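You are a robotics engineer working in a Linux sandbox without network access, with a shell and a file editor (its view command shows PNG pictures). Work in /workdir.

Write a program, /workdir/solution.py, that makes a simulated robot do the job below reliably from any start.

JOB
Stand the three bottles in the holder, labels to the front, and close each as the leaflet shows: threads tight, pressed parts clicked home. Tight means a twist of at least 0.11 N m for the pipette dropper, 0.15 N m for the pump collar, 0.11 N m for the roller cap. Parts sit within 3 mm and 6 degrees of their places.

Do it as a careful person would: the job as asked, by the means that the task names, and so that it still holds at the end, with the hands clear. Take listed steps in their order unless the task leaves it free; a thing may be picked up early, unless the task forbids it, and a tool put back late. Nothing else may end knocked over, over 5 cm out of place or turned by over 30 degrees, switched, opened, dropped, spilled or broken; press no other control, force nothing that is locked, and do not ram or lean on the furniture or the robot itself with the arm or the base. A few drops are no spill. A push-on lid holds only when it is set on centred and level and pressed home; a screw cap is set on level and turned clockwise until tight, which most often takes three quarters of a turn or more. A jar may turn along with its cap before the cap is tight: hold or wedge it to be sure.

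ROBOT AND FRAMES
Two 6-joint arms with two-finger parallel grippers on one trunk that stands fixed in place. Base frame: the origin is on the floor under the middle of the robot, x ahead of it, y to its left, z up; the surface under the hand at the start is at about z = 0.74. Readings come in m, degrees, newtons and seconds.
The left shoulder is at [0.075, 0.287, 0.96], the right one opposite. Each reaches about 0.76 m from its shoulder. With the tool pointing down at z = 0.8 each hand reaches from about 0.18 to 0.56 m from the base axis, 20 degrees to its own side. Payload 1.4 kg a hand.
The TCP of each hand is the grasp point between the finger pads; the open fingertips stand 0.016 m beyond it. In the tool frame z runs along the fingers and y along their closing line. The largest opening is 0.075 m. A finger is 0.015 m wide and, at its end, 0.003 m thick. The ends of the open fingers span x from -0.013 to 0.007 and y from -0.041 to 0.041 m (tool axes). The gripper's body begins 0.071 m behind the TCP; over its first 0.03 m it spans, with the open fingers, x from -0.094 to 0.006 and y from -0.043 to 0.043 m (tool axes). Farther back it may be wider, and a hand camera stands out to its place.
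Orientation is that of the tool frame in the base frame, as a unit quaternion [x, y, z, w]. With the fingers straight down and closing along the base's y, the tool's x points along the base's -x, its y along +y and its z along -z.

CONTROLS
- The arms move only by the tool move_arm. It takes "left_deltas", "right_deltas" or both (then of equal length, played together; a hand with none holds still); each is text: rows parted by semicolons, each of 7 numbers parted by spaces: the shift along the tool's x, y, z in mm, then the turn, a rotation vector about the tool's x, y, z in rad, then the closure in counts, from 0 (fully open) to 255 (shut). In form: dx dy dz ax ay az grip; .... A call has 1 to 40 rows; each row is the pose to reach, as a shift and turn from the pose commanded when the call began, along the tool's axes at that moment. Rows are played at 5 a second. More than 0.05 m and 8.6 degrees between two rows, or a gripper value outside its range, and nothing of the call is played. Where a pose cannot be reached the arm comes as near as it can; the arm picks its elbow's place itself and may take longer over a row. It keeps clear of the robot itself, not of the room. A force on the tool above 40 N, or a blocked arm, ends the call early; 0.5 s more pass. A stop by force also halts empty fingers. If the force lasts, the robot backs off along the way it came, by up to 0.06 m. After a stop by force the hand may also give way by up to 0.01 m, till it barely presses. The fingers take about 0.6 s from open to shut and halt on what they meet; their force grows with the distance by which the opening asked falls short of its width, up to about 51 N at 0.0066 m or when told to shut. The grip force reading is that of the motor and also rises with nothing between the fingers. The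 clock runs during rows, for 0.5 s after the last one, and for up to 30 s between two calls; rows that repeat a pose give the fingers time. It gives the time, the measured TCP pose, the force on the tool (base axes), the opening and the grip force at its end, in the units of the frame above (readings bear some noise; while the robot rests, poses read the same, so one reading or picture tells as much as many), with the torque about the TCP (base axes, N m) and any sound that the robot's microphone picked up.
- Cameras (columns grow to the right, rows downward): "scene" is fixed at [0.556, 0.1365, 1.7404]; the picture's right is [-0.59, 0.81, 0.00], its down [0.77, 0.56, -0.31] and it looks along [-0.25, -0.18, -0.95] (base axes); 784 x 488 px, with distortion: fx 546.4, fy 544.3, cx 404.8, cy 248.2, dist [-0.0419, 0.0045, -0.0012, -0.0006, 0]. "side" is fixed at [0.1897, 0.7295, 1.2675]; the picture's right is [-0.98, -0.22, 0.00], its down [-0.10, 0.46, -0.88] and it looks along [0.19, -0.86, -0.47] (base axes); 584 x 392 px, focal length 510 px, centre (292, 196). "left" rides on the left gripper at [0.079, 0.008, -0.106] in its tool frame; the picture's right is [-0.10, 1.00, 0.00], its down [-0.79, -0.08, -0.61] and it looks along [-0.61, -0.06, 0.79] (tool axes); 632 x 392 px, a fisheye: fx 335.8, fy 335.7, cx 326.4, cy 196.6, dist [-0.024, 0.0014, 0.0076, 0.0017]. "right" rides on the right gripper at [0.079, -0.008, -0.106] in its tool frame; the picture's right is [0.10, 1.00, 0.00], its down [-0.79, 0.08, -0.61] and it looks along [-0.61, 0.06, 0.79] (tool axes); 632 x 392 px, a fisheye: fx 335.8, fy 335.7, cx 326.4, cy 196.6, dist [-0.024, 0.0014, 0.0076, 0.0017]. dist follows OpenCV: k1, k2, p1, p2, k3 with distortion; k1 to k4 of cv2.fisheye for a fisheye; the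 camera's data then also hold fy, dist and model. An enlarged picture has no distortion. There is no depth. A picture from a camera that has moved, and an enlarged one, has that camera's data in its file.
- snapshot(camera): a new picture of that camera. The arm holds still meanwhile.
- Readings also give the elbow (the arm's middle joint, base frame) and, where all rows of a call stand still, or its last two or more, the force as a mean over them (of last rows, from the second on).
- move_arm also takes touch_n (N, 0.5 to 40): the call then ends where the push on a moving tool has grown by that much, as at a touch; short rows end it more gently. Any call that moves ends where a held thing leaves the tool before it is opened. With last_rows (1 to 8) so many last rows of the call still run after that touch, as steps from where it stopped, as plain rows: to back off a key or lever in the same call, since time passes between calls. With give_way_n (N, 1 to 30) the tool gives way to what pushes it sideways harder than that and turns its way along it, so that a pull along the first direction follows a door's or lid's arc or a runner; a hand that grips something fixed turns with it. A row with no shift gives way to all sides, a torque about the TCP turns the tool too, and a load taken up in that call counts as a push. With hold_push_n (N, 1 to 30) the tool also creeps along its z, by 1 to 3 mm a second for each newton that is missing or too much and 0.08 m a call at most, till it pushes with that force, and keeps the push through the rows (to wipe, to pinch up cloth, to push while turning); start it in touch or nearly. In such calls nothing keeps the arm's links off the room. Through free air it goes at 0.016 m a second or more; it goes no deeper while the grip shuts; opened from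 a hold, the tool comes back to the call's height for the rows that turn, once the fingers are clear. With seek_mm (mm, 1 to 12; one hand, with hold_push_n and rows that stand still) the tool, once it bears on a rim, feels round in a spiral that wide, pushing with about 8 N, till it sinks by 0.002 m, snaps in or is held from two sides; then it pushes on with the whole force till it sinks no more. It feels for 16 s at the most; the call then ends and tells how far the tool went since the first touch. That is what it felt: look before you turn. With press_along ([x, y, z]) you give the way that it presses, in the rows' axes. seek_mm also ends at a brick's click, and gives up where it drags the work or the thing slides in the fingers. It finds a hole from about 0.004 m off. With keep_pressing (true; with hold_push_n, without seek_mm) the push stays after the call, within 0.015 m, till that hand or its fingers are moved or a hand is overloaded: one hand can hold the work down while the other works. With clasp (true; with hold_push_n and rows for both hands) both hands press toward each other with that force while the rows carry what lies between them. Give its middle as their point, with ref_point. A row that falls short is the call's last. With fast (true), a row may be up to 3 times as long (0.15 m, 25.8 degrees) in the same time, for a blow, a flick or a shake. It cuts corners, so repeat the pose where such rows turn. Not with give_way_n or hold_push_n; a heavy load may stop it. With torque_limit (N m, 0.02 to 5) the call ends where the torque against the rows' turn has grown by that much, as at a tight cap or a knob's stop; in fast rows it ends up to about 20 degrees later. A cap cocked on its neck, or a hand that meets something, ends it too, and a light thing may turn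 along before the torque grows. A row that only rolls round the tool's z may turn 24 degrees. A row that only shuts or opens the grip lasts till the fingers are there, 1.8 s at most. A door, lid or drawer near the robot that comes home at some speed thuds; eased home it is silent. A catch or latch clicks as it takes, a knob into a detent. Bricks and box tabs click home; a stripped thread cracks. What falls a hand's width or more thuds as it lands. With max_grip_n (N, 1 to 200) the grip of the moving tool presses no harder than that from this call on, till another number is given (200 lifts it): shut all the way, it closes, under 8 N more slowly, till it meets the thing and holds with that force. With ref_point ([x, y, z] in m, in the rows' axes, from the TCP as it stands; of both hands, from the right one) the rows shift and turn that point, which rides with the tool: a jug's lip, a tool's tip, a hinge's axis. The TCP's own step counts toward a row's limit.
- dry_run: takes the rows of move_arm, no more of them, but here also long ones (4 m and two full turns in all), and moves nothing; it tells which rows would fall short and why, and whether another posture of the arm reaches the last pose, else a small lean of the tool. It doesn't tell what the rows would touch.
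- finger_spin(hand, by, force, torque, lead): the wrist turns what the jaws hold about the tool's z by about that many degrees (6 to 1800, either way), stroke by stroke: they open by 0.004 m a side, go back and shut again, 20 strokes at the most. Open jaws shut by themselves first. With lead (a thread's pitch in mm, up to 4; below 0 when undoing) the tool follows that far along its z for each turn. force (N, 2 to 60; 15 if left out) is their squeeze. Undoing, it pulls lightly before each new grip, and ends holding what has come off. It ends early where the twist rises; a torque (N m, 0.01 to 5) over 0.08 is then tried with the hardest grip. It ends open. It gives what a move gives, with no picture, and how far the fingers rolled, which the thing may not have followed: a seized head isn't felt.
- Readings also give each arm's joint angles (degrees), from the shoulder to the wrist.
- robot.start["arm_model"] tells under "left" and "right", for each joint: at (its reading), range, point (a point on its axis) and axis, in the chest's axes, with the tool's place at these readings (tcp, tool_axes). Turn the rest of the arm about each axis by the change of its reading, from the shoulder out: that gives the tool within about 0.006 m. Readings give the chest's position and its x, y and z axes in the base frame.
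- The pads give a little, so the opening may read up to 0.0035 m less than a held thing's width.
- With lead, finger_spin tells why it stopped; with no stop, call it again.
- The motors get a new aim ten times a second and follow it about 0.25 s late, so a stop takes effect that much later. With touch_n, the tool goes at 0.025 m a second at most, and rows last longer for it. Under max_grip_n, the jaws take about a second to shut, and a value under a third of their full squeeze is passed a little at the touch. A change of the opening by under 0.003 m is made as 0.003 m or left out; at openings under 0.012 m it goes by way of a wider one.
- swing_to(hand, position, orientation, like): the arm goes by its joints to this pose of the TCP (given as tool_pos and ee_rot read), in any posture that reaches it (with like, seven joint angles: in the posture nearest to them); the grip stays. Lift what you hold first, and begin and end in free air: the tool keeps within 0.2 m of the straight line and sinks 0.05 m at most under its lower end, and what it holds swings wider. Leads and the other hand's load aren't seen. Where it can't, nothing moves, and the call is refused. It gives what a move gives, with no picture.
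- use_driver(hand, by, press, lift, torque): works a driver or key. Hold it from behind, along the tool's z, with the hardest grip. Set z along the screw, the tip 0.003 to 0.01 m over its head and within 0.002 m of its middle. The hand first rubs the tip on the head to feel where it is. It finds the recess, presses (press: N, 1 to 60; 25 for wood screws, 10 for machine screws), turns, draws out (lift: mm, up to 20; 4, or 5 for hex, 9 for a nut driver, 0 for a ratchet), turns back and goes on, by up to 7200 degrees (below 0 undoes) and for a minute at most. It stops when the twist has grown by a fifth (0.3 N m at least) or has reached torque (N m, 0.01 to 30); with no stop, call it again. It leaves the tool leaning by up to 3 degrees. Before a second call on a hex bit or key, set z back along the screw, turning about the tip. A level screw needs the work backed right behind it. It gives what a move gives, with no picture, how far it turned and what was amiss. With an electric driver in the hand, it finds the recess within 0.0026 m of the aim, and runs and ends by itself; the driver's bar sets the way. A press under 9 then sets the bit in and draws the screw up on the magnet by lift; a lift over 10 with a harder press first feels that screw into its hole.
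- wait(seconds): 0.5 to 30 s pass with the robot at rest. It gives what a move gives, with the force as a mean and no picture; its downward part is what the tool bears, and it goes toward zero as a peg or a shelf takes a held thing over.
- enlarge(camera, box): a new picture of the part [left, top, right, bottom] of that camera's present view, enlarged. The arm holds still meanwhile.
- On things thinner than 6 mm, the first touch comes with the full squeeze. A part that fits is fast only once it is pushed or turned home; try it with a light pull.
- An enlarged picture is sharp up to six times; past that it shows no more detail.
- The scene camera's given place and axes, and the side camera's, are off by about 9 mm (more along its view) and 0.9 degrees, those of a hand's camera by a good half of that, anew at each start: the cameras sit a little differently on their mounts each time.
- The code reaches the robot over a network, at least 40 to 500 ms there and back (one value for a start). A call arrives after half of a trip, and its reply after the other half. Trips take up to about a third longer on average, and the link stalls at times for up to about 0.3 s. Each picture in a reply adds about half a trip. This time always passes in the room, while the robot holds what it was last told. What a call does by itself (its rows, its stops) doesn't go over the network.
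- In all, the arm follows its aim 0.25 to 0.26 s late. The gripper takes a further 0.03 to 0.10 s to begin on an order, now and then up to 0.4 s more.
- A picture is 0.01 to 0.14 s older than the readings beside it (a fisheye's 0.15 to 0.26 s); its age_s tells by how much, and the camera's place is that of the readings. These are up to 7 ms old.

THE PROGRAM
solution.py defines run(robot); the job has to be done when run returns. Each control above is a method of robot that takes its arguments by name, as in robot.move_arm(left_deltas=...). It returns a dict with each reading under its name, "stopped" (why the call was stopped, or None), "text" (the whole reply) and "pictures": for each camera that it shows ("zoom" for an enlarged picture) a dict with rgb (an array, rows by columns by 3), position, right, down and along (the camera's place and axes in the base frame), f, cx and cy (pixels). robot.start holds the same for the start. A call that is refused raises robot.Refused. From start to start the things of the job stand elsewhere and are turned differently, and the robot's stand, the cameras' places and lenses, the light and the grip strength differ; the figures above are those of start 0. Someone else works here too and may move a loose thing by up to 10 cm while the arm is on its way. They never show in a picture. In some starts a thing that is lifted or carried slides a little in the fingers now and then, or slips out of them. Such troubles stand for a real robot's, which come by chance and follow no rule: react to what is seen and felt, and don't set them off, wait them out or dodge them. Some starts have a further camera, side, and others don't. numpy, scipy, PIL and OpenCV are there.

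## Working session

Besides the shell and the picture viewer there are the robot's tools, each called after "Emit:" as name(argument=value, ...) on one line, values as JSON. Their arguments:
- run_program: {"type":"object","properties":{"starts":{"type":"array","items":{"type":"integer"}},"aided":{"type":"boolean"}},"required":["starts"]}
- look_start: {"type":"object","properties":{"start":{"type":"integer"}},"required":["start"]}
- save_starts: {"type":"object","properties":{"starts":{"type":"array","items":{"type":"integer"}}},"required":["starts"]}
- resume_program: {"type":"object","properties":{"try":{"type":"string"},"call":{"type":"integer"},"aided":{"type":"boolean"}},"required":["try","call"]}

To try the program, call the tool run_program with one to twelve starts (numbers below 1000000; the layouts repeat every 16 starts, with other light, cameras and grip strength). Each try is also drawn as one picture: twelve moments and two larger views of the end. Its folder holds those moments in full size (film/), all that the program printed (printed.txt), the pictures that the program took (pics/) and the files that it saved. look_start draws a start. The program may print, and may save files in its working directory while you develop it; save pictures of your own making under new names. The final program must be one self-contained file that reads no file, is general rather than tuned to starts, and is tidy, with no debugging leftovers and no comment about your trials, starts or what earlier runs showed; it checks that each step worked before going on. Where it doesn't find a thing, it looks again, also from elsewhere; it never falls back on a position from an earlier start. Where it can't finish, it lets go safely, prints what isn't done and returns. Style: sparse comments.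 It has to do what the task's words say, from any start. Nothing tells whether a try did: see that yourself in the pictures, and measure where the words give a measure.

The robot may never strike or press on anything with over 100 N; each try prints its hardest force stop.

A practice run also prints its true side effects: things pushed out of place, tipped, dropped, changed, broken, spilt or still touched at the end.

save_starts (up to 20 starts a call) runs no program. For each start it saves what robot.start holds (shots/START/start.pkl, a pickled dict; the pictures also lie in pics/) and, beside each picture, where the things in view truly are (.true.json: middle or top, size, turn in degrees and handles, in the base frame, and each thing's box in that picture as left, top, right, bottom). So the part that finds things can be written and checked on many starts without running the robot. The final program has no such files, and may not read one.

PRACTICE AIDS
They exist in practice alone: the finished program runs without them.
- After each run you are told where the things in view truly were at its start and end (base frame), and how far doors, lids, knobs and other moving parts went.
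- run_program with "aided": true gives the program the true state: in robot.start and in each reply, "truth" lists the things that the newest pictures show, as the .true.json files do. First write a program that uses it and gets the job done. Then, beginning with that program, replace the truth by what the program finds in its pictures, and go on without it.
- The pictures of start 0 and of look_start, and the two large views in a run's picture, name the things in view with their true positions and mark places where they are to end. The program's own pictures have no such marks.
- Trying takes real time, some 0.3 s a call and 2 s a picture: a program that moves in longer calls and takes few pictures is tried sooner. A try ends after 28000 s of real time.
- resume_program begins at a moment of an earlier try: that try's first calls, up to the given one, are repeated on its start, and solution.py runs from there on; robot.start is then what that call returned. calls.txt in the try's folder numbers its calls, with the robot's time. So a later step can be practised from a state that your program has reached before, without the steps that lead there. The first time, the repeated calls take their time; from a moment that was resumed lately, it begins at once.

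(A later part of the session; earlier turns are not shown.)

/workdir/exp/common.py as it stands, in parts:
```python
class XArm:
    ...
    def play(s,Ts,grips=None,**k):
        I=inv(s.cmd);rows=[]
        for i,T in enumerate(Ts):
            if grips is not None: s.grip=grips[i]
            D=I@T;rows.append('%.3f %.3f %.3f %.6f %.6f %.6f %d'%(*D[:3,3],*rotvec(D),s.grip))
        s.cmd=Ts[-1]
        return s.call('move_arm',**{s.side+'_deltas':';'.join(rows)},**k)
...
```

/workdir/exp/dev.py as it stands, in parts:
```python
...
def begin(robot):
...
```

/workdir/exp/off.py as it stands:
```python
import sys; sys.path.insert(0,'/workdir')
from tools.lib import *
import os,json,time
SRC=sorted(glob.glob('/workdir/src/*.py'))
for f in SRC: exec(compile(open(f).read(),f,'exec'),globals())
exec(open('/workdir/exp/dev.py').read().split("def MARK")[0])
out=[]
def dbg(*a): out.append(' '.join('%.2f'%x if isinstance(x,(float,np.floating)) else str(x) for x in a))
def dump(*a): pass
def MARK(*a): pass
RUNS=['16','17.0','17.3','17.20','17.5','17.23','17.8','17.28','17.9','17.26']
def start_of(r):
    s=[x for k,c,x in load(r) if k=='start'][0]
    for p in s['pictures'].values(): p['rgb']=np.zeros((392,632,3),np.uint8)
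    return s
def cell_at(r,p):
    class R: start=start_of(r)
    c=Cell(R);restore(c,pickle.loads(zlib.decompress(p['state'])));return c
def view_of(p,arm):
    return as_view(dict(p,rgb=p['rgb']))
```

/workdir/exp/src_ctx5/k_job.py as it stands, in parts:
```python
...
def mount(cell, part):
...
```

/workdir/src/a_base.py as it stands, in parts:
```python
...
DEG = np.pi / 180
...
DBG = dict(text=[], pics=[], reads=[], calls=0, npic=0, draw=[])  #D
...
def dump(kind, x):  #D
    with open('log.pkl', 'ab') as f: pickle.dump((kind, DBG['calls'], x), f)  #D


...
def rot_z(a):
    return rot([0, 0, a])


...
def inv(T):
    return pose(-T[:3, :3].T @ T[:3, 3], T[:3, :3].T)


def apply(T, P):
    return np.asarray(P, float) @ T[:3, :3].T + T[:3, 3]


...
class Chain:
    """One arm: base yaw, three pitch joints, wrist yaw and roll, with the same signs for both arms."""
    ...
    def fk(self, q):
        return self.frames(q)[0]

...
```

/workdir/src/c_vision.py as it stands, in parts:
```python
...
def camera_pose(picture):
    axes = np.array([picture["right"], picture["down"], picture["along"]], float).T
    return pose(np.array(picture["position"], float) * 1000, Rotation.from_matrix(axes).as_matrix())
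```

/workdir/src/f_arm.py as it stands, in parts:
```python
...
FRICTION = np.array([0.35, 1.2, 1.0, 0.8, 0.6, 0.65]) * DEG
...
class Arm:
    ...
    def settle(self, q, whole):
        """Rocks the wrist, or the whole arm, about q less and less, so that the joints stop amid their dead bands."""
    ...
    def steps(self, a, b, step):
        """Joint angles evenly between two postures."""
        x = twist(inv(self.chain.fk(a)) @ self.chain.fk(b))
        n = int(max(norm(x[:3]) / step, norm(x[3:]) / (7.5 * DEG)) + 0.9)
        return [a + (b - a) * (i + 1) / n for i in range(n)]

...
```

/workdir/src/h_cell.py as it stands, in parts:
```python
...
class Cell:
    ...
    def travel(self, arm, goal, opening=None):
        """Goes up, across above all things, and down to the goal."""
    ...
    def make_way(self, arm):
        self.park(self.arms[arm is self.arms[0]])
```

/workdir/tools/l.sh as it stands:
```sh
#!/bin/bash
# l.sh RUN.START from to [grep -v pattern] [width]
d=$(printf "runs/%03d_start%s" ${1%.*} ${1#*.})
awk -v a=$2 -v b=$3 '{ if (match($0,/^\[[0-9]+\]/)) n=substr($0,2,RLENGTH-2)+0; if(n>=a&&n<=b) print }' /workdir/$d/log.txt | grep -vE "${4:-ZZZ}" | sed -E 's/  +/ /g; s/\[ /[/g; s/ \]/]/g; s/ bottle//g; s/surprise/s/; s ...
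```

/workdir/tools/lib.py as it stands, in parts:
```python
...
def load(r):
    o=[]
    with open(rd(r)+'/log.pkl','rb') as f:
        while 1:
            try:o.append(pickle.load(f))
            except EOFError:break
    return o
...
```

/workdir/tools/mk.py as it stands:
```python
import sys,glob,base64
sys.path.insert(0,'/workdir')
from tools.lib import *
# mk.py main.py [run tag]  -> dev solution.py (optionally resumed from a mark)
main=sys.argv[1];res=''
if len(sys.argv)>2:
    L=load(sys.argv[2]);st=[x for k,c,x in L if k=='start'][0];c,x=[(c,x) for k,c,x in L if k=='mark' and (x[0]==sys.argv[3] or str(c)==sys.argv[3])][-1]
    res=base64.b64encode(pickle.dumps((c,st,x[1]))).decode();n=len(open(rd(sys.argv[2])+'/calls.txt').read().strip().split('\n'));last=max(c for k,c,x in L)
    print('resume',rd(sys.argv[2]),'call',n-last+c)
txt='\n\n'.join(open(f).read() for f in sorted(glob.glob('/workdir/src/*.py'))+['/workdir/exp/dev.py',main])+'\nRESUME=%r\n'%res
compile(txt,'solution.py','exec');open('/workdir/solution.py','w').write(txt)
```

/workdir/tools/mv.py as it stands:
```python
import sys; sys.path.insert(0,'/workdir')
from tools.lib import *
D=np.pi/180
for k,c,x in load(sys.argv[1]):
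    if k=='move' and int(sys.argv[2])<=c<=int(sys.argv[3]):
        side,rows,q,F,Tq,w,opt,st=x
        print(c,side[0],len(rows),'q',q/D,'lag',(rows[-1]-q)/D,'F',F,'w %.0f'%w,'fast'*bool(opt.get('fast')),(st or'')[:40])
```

```bash
cd /workdir && cat > exp/play.py <<'E'
import sys; sys.path.insert(0,'/workdir')
from tools.lib import *
src('a','b','c',g=globals())
def seq(r,name,a,b):
    L=load(r);st=[x for k,c,x in L if k=='start'][0];out=[];last=None;prev=None
    ch={s:Chain(st['arm_model'][s],np.array(st['chest position'])) for s in('left','right')}
    mv=[(c,x) for k,c,x in L if k=='move']
    for k,c,x in L:
        if k=='pic' and a<=x['at']<=b:
            f=[f for f in x['fits'] if f[0]==name and f[2]]
            if not f: continue
            ms=[m for cc,m in mv if cc<x['at']];m=ms[-1];p=[n for n in ms[:-1] if n[0]==m[0]][-1]
            q=m[2];C=camera_pose(x)
            if prev is None: mount=inv(ch[m[0]].fk(q))@C;prev=1
            W=ch[m[0]].fk(q)@mount@f[-1][1]
            P=rot_z(-q[0])@(apply(W,[0,0,70 if 'bottle' in name else 0])-ch[m[0]].base) if last is None else P0+rot_z(-q00)@(apply(W,[0,0,70 if 'bottle' in name else 0])-last)
            if last is None: last=apply(W,[0,0,70 if 'bottle' in name else 0]);q00=q[0];P0=np.zeros(3);P=P0
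            n=len(m[1]);kind='settle' if m[6].get('fast') and n==16 and abs(m[1][0,1]-m[1][1,1])<1e-6 and abs(m[1][-1,1]-q[1])<.01 else 'SETTLE' if n==22 else 'rub' if m[6].get('fast') else 'move'
            out.append((x['at'],kind,q/DEG,(q-p[2])/DEG,P))
    return out
if __name__=='__main__':
    np.set_printoptions(precision=1)
    for at,kind,q,dq,P in seq(sys.argv[1],sys.argv[2],int(sys.argv[3]),int(sys.argv[4])):
        if kind!='rub': print(at,'%-6s'%kind,'q0 %.2f q3 %.1f q4 %.2f'%(q[0],q[3],q[4]),'dq',dq[[0,1,2,3,4,5]],'apparent',P)
E
python3 exp/play.py 25.10 "blue bottle" 88 186 | sed -E 's/  +/ /g; s/\[ /[/g'
```

```text
88 move q0 16.05 q3 -50.3 q4 -6.59 dq [-1.6 -0.8 4.6 -6.2 0.9 0.8] apparent [0. 0. 0.]
90 settle q0 16.13 q3 -51.2 q4 -6.50 dq [0.1 0. -0. -0.9 0.1 0. ] apparent [-3.3 0. -1.4]
92 settle q0 16.17 q3 -50.4 q4 -6.70 dq [0. -0. 0. 0.7 -0.2 -0. ] apparent [-3.4 0.5 -1.2]
94 move q0 16.18 q3 -50.3 q4 -6.69 dq [0. 1.4 -0.1 0.1 0. 0. ] apparent [-3.5 0.5 -2. ]
102 move q0 16.08 q3 -46.8 q4 -6.57 dq [-0. -0.6 -2. 2.8 -0.1 0. ] apparent [-4.1 0.4 -0.8]
104 move q0 15.97 q3 -51.2 q4 -2.68 dq [-0.1 -0.9 2.3 -4.4 3.9 9.1] apparent [-0.6 0.3 0.9]
106 settle q0 16.08 q3 -51.7 q4 -3.00 dq [0.1 0. -0.1 -0.5 -0.3 0.2] apparent [-3.9 -0.1 -1. ]
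108 settle q0 16.09 q3 -51.2 q4 -3.40 dq [0. -0. 0. 0.5 -0.4 0.1] apparent [-4.1 -0. -0.9]
110 move q0 16.13 q3 -51.2 q4 -3.37 dq [0. 1.5 -0.1 0. 0. 0. ] apparent [-4.1 0.4 -1.3]
118 move q0 16.13 q3 -48.8 q4 -3.25 dq [0. -1.2 -1.1 2.2 0. -0. ] apparent [-3.8 1.1 -0.8]
120 move q0 16.19 q3 -50.5 q4 -6.38 dq [0.1 -0.8 1.9 -1.8 -3.1 -9.1] apparent [-1.8 0.8 -0.6]
122 settle q0 16.22 q3 -50.9 q4 -6.39 dq [0. 0. -0. -0.3 -0. -0.3] apparent [-3.5 1.4 -0.9]
124 move q0 16.26 q3 -50.8 q4 -6.39 dq [0. 1.5 -0.1 0. 0. 0. ] apparent [-3.3 1.5 -1.7]
132 move q0 16.35 q3 -48.3 q4 -6.56 dq [0. -0.9 -1.4 2.3 -0.1 -0. ] apparent [-4.2 1.8 -0.8]
134 move q0 17.07 q3 -50.6 q4 -6.52 dq [0.7 -1.4 2.7 -2.3 0. -0.9] apparent [-1.9 2.7 -1.9]
136 settle q0 17.00 q3 -51.3 q4 -6.99 dq [-0.1 0.1 -0. -0.7 -0.5 -0. ] apparent [-3.2 0.9 -1.5]
138 settle q0 16.92 q3 -51.1 q4 -7.33 dq [-0.1 -0. 0. 0.2 -0.3 0.1] apparent [-3.1 0.1 -1.5]
140 move q0 17.02 q3 -51.1 q4 -7.29 dq [0.1 1.5 -0. 0.1 0. -0.1] apparent [-3.2 1.1 -2.2]
148 move q0 17.01 q3 -47.8 q4 -7.40 dq [0.1 -0.5 -2.2 2.8 0.1 -0. ] apparent [-3.4 0.9 -0.8]
150 move q0 16.01 q3 -50.0 q4 -6.43 dq [-1. -0.8 1.5 -2.2 1. 0.5] apparent [-1.5 -0.3 -0.8]
152 settle q0 16.13 q3 -50.4 q4 -6.68 dq [0.1 0.1 0. -0.5 -0.3 0. ] apparent [-3. 0.1 -1.2]
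154 move q0 16.15 q3 -50.4 q4 -6.69 dq [0. 1.7 -0. 0.1 -0. -0. ] apparent [-3.1 0.3 -1.7]
162 move q0 16.17 q3 -47.0 q4 -6.59 dq [0.1 -0.9 -1.5 2.3 -0.1 -0. ] apparent [-3.4 0.9 -0.6]
164 move q0 16.82 q3 -50.3 q4 -6.41 dq [0.7 -1.8 3.3 -3.3 0.2 -0.5] apparent [-2.1 3.7 -2.9]
166 settle q0 16.75 q3 -50.6 q4 -6.52 dq [-0.1 0. -0. -0.3 -0.1 0. ] apparent [-2.9 0.9 -1.6]
168 move q0 16.76 q3 -50.5 q4 -6.48 dq [0. 1.6 0. 0.1 0. -0. ] apparent [-3.2 1.1 -2.1]
176 move q0 16.56 q3 -47.8 q4 -6.62 dq [-0.1 -0.8 -1.7 2.5 0.1 -0. ] apparent [-3. -0.7 -0.8]
178 move q0 15.63 q3 -51.6 q4 -2.58 dq [-0.9 -0.4 1.4 -3.8 4. 9.9] apparent [-2.2 -0. -0.2]
180 settle q0 15.74 q3 -52.1 q4 -2.11 dq [0.1 0. -0. -0.5 0.5 0.3] apparent [-3.8 0.1 -0.6]
182 settle q0 15.70 q3 -51.6 q4 -2.22 dq [-0. 0. -0. 0.5 -0.1 0.1] apparent [-3.9 -0.1 -0.9]
184 move q0 15.71 q3 -51.6 q4 -2.23 dq [0. 1.5 -0. 0. -0. -0. ] apparent [-3.6 0.1 -1.4]
```

```bash
cd /workdir && tools/l.sh 25.10 262 296 "pic|TEXT" 150 | head -44; python3 tools/mv.py 25.10 268 280 | cut -c1-100; cat exp/planchk.py | head -30
```

```text
[262] sink [0.06 -0.08 5.93] [4.8 -4.7 1.9]
[263] down [-0.77 -0.9 1.63] [2.8 -3.8 4.5] <green [482 -114 754 828] y-64 t1> <holder [478 -116 740 776] y-64 t0>
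[266] fit holder sup 0.83 weak 0.38 n 512 s 3.2 [-1.57 -1.86 1.86 -0.12 0.26 -0.15]
[266] fit green sup 0.76 weak 0.57 n 262 s 0.6 [-0.4 -0.34 0. 0.28 -0.14 -0.01]
[266] left green [-0.81 -0.28 14.54] [-0.13 -0.2 0.22] <green [482 -114 754 828] y-64 t0>
[266] ===== pump t=479 real 1225
[266] PLAN direct pump 2.253 here 1.148 there 1.106
[266] PLAN pump 2.253 right h 5 lean 15.000 spin 220.000 via None
[269] fit pump sup 0.65 weak 0.51 n 188 s 3.0 [4.27 2.84 -0.59 0.81 -0.07 0.3]
[269] close in [13.15 -2.73 31.32] 33.769
[271] settle True [-0. 0.22 0.21 0.29 0.04 0.04]
[272] fit pump sup 0.75 weak 0.54 n 362 s 1.5 [0.26 0.47 1.13 0.25 0.07 0.04]
[272] close in [-3.43 1.54 -3.47] -4.206
[273] settle True [0. -0.53 0.41 -0.29 -0.05 -0.03]
[274] fit pump sup 0.83 weak 0.72 n 359 s 0.8 [0.22 0.72 0.31 0.16 -0.02 0.02]
[274] close in [1.31 -0.43 2.29] 2.564
[275] settle True [-0.07 0.37 -1.2 0.33 0.09 0.01]
[276] fit pump sup 0.82 weak 0.68 n 351 s 0.5 [-0.06 0.42 -0. 0.07 -0.04 -0.01]
[276] close in [3.65 -2.18 1.73] 2.668
[277] settle True [0.12 -0.04 0.9 -0.35 0.09 -0.]
[278] fit pump sup 0.75 weak 0.54 n 360 s 1.3 [1.18 0.48 0.48 0.08 -0.22 0.08]
[278] close in [-3.4 1.26 -3.39] -4.124
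[279] settle True [0.03 -0.05 0.99 -0.54 -0.07 0.01]
[280] fit pump sup 0.75 weak 0.55 n 360 s 1.0 [0.35 0.73 0.32 0.19 -0.02 0.03]
[280] TROUBLE the fingers don't get round the pump
[284] PLAN direct pump 2.153 here 1.076 there 1.076
[284] PLAN pump 2.153 right h 5 lean 15.000 spin 220.000 via None
[286] fit pump sup 0.67 weak 0.56 n 186 s 1.0 [0.55 -1.14 -0.28 -0.18 0.06 0.05]
[286] close in [8.49 0.57 33.5] 34.553
[288] settle True [-0.01 0.09 -1.56 0.71 0.05 -0.]
[289] fit pump sup 0.82 weak 0.66 n 351 s 1.0 [0.82 0.99 0.17 0.25 -0.07 0.07]
[289] close in [6.45 -3.17 4.58] 6.204
[291] settle True [0.11 0.5 -1.21 0.36 -0.05 -0.01]
[292] fit pump sup 0.81 weak 0.66 n 355 s 0.9 [0.69 -0.21 0.37 0. -0.06 0.06]
[292] close in [2.49 -2. 0.34] 0.988
[293] gripped 11.900
[295] fit pump sup 0.61 weak 0.48 n 449 s 0.6 [0.3 0.28 0.05 0.67 -0.26 0.]
[295] ===== held pump t=541 real 1379
[295] turn 220.000 cost 0.921 rise 0.000
268 r 15 q [-12.33  53.45 -37.07 -28.18  -7.21 -33.58] lag [ 0.02  1.65 -0.21  0.08 -0.73 -0.6 ] F [
270 r 5 q [-12.37  54.7  -31.93 -33.52  -7.22 -33.63] lag [ 0.04  1.48  0.45 -0.71  0.01  0.05] F [ 
271 r 22 q [-12.38  54.98 -31.71 -33.51  -7.09 -33.59] lag [ 0.   -0.48 -0.42 -0.13 -0.14 -0.04] F [
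273 r 22 q [-12.37  53.96 -31.31 -34.15  -7.19 -33.62] lag [-0.    0.13 -0.75  0.28 -0.07  0.03] F [
275 r 22 q [-12.44  54.63 -32.51 -33.82  -7.09 -33.61] lag [ 0.07 -0.44  0.62 -0.17 -0.18 -0.01] F [
277 r 22 q [-12.32  54.89 -31.61 -33.51  -6.99 -33.61] lag [-0.12 -0.26 -1.06  0.32 -0.23  0.  ] F [
279 r 22 q [-12.29  54.36 -30.62 -34.38  -7.18 -33.61] lag [-0.03 -0.23 -1.58  0.72 -0.13 -0.01] F [
exec(open('/workdir/exp/off.py').read())
DROP={3:(-.71,.70,0),8:(-.89,.46,0),12:(.42,-.9,0),15:(.54,-.81,-.22)}
def fake(st):
    class R: start=pickle.load(open(f'/workdir/shots/{st}/start.pkl','rb'))
    c=Cell(R);DBG['truth']={}
    for s in (st,st+16,st+32):
      for f in glob.glob(f'/workdir/shots/{s}/pics/*.true.json'):
        j=json.load(open(f))
        for t in (j if isinstance(j,list) else j['things']):
            if t['name'] in NAMES: DBG['truth'].setdefault(NAMES[t['name']],t)
    from_truth(c);th=c.things;g=th['grey tray'];g.known=True;g.local=th['rack'].local@pose([0,-72,0]);th['pump'].attach(th['rack'])
    if st in DROP:
        z=unit(DROP[st]);x=unit(np.cross(UP,z));th['dropper'].local=pose(np.array(DBG['truth']['dropper']['centre'])*1000,np.c_[x,np.cross(z,x),z])@pose([0,0,-49.5])
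    if st==15: th['wiper'].local=pose([476,-166,751],rot_z(-161*DEG)@rot([0,71*DEG,0]))@pose([0,0,-6.6])
    return c
def f(l): return l[5:].replace('None','').replace('array','').replace('np.float64','')
for st in map(int,sys.argv[2:]):
    c=fake(st);th=c.things;print('--',st,[n for n in th if not th[n].known]);t0=time.time();line=[]
    for n in(*BOTTLES,*CLOSURES):
        p=th[n];seat=c.seats[n]
        for leg in range(5*(p.known and(sys.argv[1]=='all' or n in sys.argv[1]))):
            out.clear()
            try: g,spot=plan_leg(c,p)
            except Failed as e: line.append('FAIL '+str(e));break
            cost=[float(l.split(g.part.name)[1].split()[0]) for l in out if l.startswith('PLAN '+g.part.name)][0 if g.part is p else -1]
            line.append('%s:%s%d%s/%.0f%s'%(g.part.name[:5],g.arm.side[0],round(g.lean/DEG),'h%d s%d'%(g.hold.height,g.spin/DEG) if g.hold.side else'',cost,'>' if spot is not None else''))
            if spot is None: break
            g.part.put(c.belief.room,spot,np.zeros((6,6)))
        p.put(seat.base,seat.local,np.zeros((6,6)));p.known=True
        if n in SCREWED and sys.argv[1]=='all': g,sw=plan_strokes(c,p,np.pi);line.append('(%s%d %d)'%(g.arm.side[0],round(g.lean/DEG),round(sw/DEG)))
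```

```bash
cd /workdir && cat > exp/p3.py <<'E'
DESIGNS={'A':([1,-1,-1,1],3.8,1.3,20),'B':([1,0,-1,1],3.8,1.3,20),'C':([1,1,-1,1],3.8,1.3,20),'D':([1,-1,-1,1],5,1.0,30),'E':([1,0,-1,1],3,0.8,20),
 'F':([1,-1,-1,1],2.8,0.6,20),'G':([1,1,1,1],3.8,1.0,20),'H':([1,0.5,1,1],4.5,1.2,20),'I':([1,0,1,1],4.5,1.0,26)}
def run(robot):
    c=begin(robot);DBG['keep']=False
    rng=np.random.default_rng(int(abs(robot.start['left_tool_pos'][0])*1e4))
    def trial(arm,q,tag):
        q=np.array(q)*DEG;c.make_way(arm);c.travel(arm,q);arm.settle(q,True)
        for rep in range(5):
            for k,(m,a,b,n) in DESIGNS.items():
                goal=arm.q.copy();goal[[1,3,4]]=q[[1,3,4]]+rng.normal(0,0.5*DEG,3)
                r=FRICTION*np.r_[0,m,0];q0=arm.q.copy()
                arm.play([goal-arm.sag+s*(-1)**i*r for i,s in enumerate([*np.linspace(a,b,n),0,0])],fast=True)
                dump('settle',(tag,k,goal,q0,arm.q,(arm.chain.fk(arm.q)-arm.chain.fk(goal))[:3,3]@rot_z(q[0])))
            if abs(arm.q[2]-q[2])>3*DEG: arm.settle(q,True)
    L,R=c.arms
    steps(c,('r',lambda:trial(R,[10,46,-36,-38,-5,0],'far')),('l',lambda:trial(L,[-20,24,5,-75,3,10],'near')))
E
python3 tools/mk.py exp/p3.py
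cat > exp/p3s.py <<'E'
import sys; sys.path.insert(0,'/workdir')
from tools.lib import *
D=np.pi/180;R={}
for d in sorted(glob.glob('/workdir/runs/%03d_*'%int(sys.argv[1]))):
    for k,c,x in load(d):
        if k=='settle': R.setdefault((x[0],x[1]),{}).setdefault(d,[]).append(np.r_[(x[4]-x[2])[1:5]/D,x[5]])
for k,v in R.items():
    a=np.vstack(list(v.values()));w=np.sqrt(np.mean([np.var(x,0,ddof=1) for x in v.values()],0))
    print(k,'mean',a.mean(0),'rms',np.sqrt((a**2).mean(0))[4:],'sd within',w)
E
```

```text
(no output)
```

Emit:
run_program(starts=[10,11,35,47], aided=true)

```text
start 10: the program ran to its end; ended at 520 s after 100 calls; force stops 0; side effects: none; picture: runs/026_start10/film.png
truly, at the start (base frame, m): capping holder middle [0.478, -0.116, 0.758], turned -64.0 degrees; dropper show bottle middle [0.557, 0.09, 0.781], turned -100.0 degrees; spray show bottle middle [0.503, 0.184, 0.781], turned -100.0 degrees; roller show bottle middle [0.577, 0.172, 0.781], turned -100.0 degrees; spray pump middle [0.545, -0.405, 0.789], turned -88.0 degrees; neck wiper middle [0.475, -0.322, 0.75], turned -88.0 degrees; pipette dropper middle [0.414, -0.499, 0.753], turned -96.0 degrees; pump collar middle [0.479, -0.422, 0.751], turned -88.0 degrees; spray button middle [0.404, -0.375, 0.751], turned -88.0 degrees; spray cover middle [0.437, 0.196, 0.767], turned -100.0 degrees; roller ball middle [0.477, -0.372, 0.755], turned -88.0 degrees; roller cap middle [0.444, 0.109, 0.759], turned -100.0 degrees; closure tray middle [0.472, -0.372, 0.774], turned -88.0 degrees; face cloth middle [0.646, 0.366, 0.758], its own corners [[0.744, 0.454, 0.756], [0.555, 0.455, 0.747], [0.546, 0.303, 0.747], [0.744, 0.276, 0.751]], 39%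 lying open
truly, at the end (base frame, m): capping holder middle [0.478, -0.116, 0.758], turned -64.0 degrees; dropper show bottle middle [0.557, 0.09, 0.781], turned -100.0 degrees; spray show bottle middle [0.503, 0.184, 0.781], turned -100.0 degrees; roller show bottle middle [0.577, 0.172, 0.781], turned -100.0 degrees; spray pump middle [0.545, -0.405, 0.789], turned -88.0 degrees; neck wiper middle [0.475, -0.322, 0.75], turned -88.0 degrees; pipette dropper middle [0.414, -0.499, 0.753], turned -96.0 degrees; pump collar middle [0.479, -0.422, 0.751], turned -88.0 degrees; spray button middle [0.404, -0.375, 0.751], turned -88.0 degrees; spray cover middle [0.437, 0.196, 0.767], turned -100.0 degrees; roller ball middle [0.477, -0.372, 0.755], turned -88.0 degrees; roller cap middle [0.444, 0.109, 0.759], turned -100.0 degrees; show bottle tray middle [0.501, 0.142, 0.745], turned -100.0 degrees; face cloth middle [0.646, 0.366, 0.758], its own corners [[0.744, 0.454, 0.756], [0.555, 0.455, 0.747], [0.546, 0.303, 0.747], [0.744, 0.276, 0.751]], 39% lying open; face cloth tray middle [0.645, 0.365, 0.76], turned -90.0 degrees; show bottle leaflet middle [0.837, -0.139, 0.873], turned -100.0 degrees

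start 11: the program ran to its end; ended at 520 s after 100 calls; force stops 0; side effects: none; picture: runs/026_start11/film.png
truly, at the start (base frame, m): capping holder middle [0.586, -0.122, 0.758], turned -85.0 degrees; dropper show bottle middle [0.584, 0.105, 0.781], turned -88.0 degrees; spray show bottle middle [0.511, 0.187, 0.781], turned -88.0 degrees; roller show bottle middle [0.586, 0.189, 0.781], turned -88.0 degrees; spray pump middle [0.603, -0.382, 0.789], turned -81.0 degrees; neck wiper middle [0.523, -0.307, 0.75], turned -81.0 degrees; pipette dropper middle [0.461, -0.321, 0.757], turned 155.0 degrees; pump collar middle [0.539, -0.406, 0.751], turned -81.0 degrees; spray button middle [0.459, -0.368, 0.751], turned -81.0 degrees; spray cover middle [0.444, 0.184, 0.767], turned -88.0 degrees; roller ball middle [0.531, -0.357, 0.755], turned -81.0 degrees; roller cap middle [0.469, 0.101, 0.759], turned -88.0 degrees; closure tray middle [0.526, -0.357, 0.774], turned -81.0 degrees; show bottle tray middle [0.518, 0.145, 0.745], turned -88.0 degrees
truly, at the end (base frame, m): capping holder middle [0.586, -0.122, 0.758], turned -85.0 degrees; dropper show bottle middle [0.584, 0.105, 0.781], turned -88.0 degrees; spray show bottle middle [0.511, 0.187, 0.781], turned -88.0 degrees; roller show bottle middle [0.586, 0.189, 0.781], turned -88.0 degrees; spray pump middle [0.603, -0.382, 0.789], turned -81.0 degrees; neck wiper middle [0.523, -0.307, 0.75], turned -81.0 degrees; pipette dropper middle [0.461, -0.321, 0.757], turned 155.0 degrees; pump collar middle [0.539, -0.406, 0.751], turned -81.0 degrees; spray button middle [0.459, -0.368, 0.751], turned -81.0 degrees; spray cover middle [0.444, 0.184, 0.767], turned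 -88.0 degrees; roller ball middle [0.531, -0.357, 0.755], turned -81.0 degrees; roller cap middle [0.469, 0.101, 0.759], turned -88.0 degrees; show bottle tray middle [0.518, 0.145, 0.745], turned -88.0 degrees; face cloth middle [0.696, 0.366, 0.758], its own corners [[0.794, 0.454, 0.756], [0.605, 0.455, 0.747], [0.596, 0.303, 0.747], [0.794, 0.276, 0.751]], 39% lying open; face cloth tray middle [0.695, 0.365, 0.76], turned -90.0 degrees

start 35: the program ran to its end; ended at 524 s after 101 calls; force stops 0; side effects: none; picture: runs/026_start35/film.png
truly, at the start (base frame, m): capping holder middle [0.493, -0.075, 0.758], turned -154.0 degrees; dropper show bottle middle [0.609, 0.079, 0.781], turned -88.0 degrees; spray show bottle middle [0.536, 0.16, 0.781], turned -88.0 degrees; roller show bottle middle [0.611, 0.163, 0.781], turned -88.0 degrees; spray pump middle [0.605, -0.407, 0.789], turned -88.0 degrees; neck wiper middle [0.535, -0.323, 0.75], turned -88.0 degrees; pipette dropper middle [0.605, -0.28, 0.754], turned 151.0 degrees; pump collar middle [0.538, -0.423, 0.751], turned -88.0 degrees; spray button middle [0.464, -0.375, 0.751], turned -88.0 degrees; spray cover middle [0.469, 0.158, 0.767], turned -88.0 degrees; roller ball middle [0.537, -0.373, 0.755], turned -88.0 degrees; roller cap middle [0.494, 0.075, 0.759], turned -88.0 degrees; closure tray middle [0.532, -0.373, 0.774], turned -88.0 degrees; show bottle tray middle [0.543, 0.119, 0.745], turned -88.0 degrees
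truly, at the end (base frame, m): capping holder middle [0.493, -0.075, 0.758], turned -154.0 degrees; dropper show bottle middle [0.609, 0.079, 0.781], turned -88.0 degrees; spray show bottle middle [0.536, 0.16, 0.781], turned -88.0 degrees; roller show bottle middle [0.611, 0.163, 0.781], turned -88.0 degrees; spray pump middle [0.605, -0.407, 0.789], turned -88.0 degrees; neck wiper middle [0.535, -0.323, 0.75], turned -88.0 degrees; pipette dropper middle [0.605, -0.28, 0.754], turned 151.0 degrees; pump collar middle [0.538, -0.423, 0.751], turned -88.0 degrees; spray button middle [0.464, -0.375, 0.751], turned -88.0 degrees; spray cover middle [0.469, 0.158, 0.767], turned -88.0 degrees; roller ball middle [0.537, -0.373, 0.755], turned -88.0 degrees; roller cap middle [0.494, 0.075, 0.759], turned -88.0 degrees; show bottle tray middle [0.543, 0.119, 0.745], turned -88.0 degrees; face cloth middle [0.696, 0.366, 0.758], its own corners [[0.794, 0.454, 0.756], [0.605, 0.455, 0.747], [0.596, 0.303, 0.747], [0.794, 0.276, 0.751]], 39% lying open; face cloth tray middle [0.695, 0.365, 0.76], turned -90.0 degrees

start 47: the program ran to its end; ended at 519 s after 99 calls; force stops 0; side effects: none; picture: runs/026_start47/film.png
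truly, at the start (base frame, m): capping holder middle [0.513, 0.033, 0.758], turned -66.0 degrees; dropper show bottle middle [0.577, 0.238, 0.781], turned -96.0 degrees; spray show bottle middle [0.515, 0.328, 0.781], turned -96.0 degrees; roller show bottle middle [0.59, 0.321, 0.781], turned -96.0 degrees; spray pump middle [0.538, -0.257, 0.789], turned -90.0 degrees; neck wiper middle [0.476, -0.166, 0.751], turned -71.0 degrees; pipette dropper middle [0.481, -0.142, 0.761], turned 31.0 degrees; pump collar middle [0.471, -0.271, 0.751], turned -90.0 degrees; spray button middle [0.398, -0.22, 0.751], turned -90.0 degrees; spray cover middle [0.448, 0.335, 0.767], turned -96.0 degrees; roller ball middle [0.471, -0.221, 0.755], turned -90.0 degrees; roller cap middle [0.462, 0.249, 0.759], turned -96.0 degrees; closure tray middle [0.466, -0.221, 0.774], turned -90.0 degrees
truly, at the end (base frame, m): capping holder middle [0.513, 0.033, 0.758], turned -66.0 degrees; dropper show bottle middle [0.577, 0.238, 0.781], turned -96.0 degrees; spray show bottle middle [0.515, 0.328, 0.781], turned -96.0 degrees; roller show bottle middle [0.59, 0.321, 0.781], turned -96.0 degrees; spray pump middle [0.538, -0.257, 0.789], turned -90.0 degrees; neck wiper middle [0.476, -0.166, 0.751], turned -71.0 degrees; pipette dropper middle [0.481, -0.142, 0.761], turned 31.0 degrees; pump collar middle [0.471, -0.271, 0.751], turned -90.0 degrees; spray button middle [0.398, -0.22, 0.751], turned -90.0 degrees; spray cover middle [0.448, 0.335, 0.767], turned -96.0 degrees; roller ball middle [0.471, -0.221, 0.755], turned -90.0 degrees; roller cap middle [0.462, 0.249, 0.759], turned -96.0 degrees; show bottle tray middle [0.516, 0.286, 0.745], turned -96.0 degrees; closure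 tray middle [0.466, -0.221, 0.774], turned -90.0 degrees; show bottle leaflet middle [0.868, -0.099, 0.873], turned -103.0 degrees; face cloth middle [0.646, 0.516, 0.758], its own corners [[0.744, 0.604, 0.756], [0.555, 0.605, 0.747], [0.546, 0.453, 0.747], [0.744, 0.426, 0.751]], 39% lying open
```

```bash
cd /workdir && python3 exp/p3s.py 26 | sed -E 's/  +/ /g; s/\[ /[/g'
```

```text
('far', 'A') mean [0.01 0.03 0.06 0.1 -0.41 0.38 -0.35] rms [1.42 0.83 3.67] sd within [0.29 0.49 0.2 0.12 1.52 0.79 3.8 ]
('far', 'B') mean [-0.05 0.06 -0.07 0.07 0.07 0.04 0.17] rms [1.48 0.71 3.17] sd within [0.33 0.51 0.29 0.1 1.58 0.75 2.95]
('far', 'C') mean [-0.3 0.06 -0.11 0.11 0.33 0.45 2.43] rms [2.12 0.94 5.66] sd within [0.46 0.42 0.38 0.1 1.54 0.78 4.62]
('far', 'D') mean [-0.2 0.23 -0.11 0.02 -0.37 0.08 0.65] rms [1.55 0.45 3.78] sd within [0.37 0.44 0.32 0.11 1.59 0.46 3.97]
('far', 'E') mean [-0.04 -0.1 0.02 0.08 0.33 0.5 0.87] rms [1.29 0.91 3.13] sd within [0.25 0.51 0.28 0.18 1.34 0.76 3.34]
('far', 'F') mean [0.13 0.17 -0.12 0.06 -0.23 0.29 -2. ] rms [1.05 0.94 3.8 ] sd within [0.33 0.38 0.26 0.2 1.09 0.9 3.52]
('far', 'G') mean [-0.48 -0.24 0.09 0.05 0.86 0.14 5.6 ] rms [2.21 1.14 6.93] sd within [0.5 0.86 0.52 0.12 2.17 1.2 4.36]
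('far', 'H') mean [-0.43 0.15 -0.17 0.04 0.33 0.2 3.23] rms [1.85 0.91 4.99] sd within [0.43 0.83 0.46 0.14 1.98 0.93 4.06]
('far', 'I') mean [-0.09 -0.05 0.09 0.06 -0.13 0.33 0.9 ] rms [1.56 0.85 4.57] sd within [0.41 0.62 0.34 0.1 1.66 0.82 4.61]
('near', 'A') mean [0.08 0.1 -0.13 0.01 -0.05 -0.27 -1.05] rms [1.34 0.77 1.91] sd within [0.18 0.33 0.18 0.1 1.48 0.75 1.72]
('near', 'B') mean [-0.02 0.08 -0.19 0.01 0.3 0.1 0.1 ] rms [0.78 0.55 1.57] sd within [0.29 0.24 0.2 0.15 0.74 0.53 1.68]
('near', 'C') mean [-0.33 0.22 -0.02 -0.02 -0.79 -0.05 1.37] rms [1.52 0.93 2.48] sd within [0.28 0.35 0.27 0.11 1.39 0.96 2.24]
('near', 'D') mean [-0.01 0.06 -0.11 -0. 0.08 0.02 -0.07] rms [1.39 0.5 1.83] sd within [0.18 0.37 0.22 0.12 1.45 0.52 1.94]
('near', 'E') mean [0.14 0. -0.25 0.07 0.77 0.06 -0.65] rms [1.14 0.65 1.77] sd within [0.19 0.07 0.21 0.12 0.67 0.62 1.41]
('near', 'F') mean [0.21 -0.08 -0.14 0.05 0.79 -0.02 -0.94] rms [1.31 0.67 2.3 ] sd within [0.27 0.17 0.31 0.18 1.15 0.75 2.32]
('near', 'G') mean [-0.42 0.38 0.01 0.03 -1.63 0.04 1.06] rms [2.4 1.25 3.81] sd within [0.42 0.46 0.45 0.18 1.74 1.32 3.57]
('near', 'H') mean [-0.48 0.24 0.11 0.03 -1.27 -0.45 2.23] rms [1.91 1.27 3.85] sd within [0.41 0.55 0.49 0.15 1.42 1.25 3.36]
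('near', 'I') mean [-0.35 0.37 -0.14 -0.01 -1.09 0.24 0.85] rms [1.82 0.81 2.15] sd within [0.27 0.44 0.26 0.14 1.52 0.75 2.03]
```

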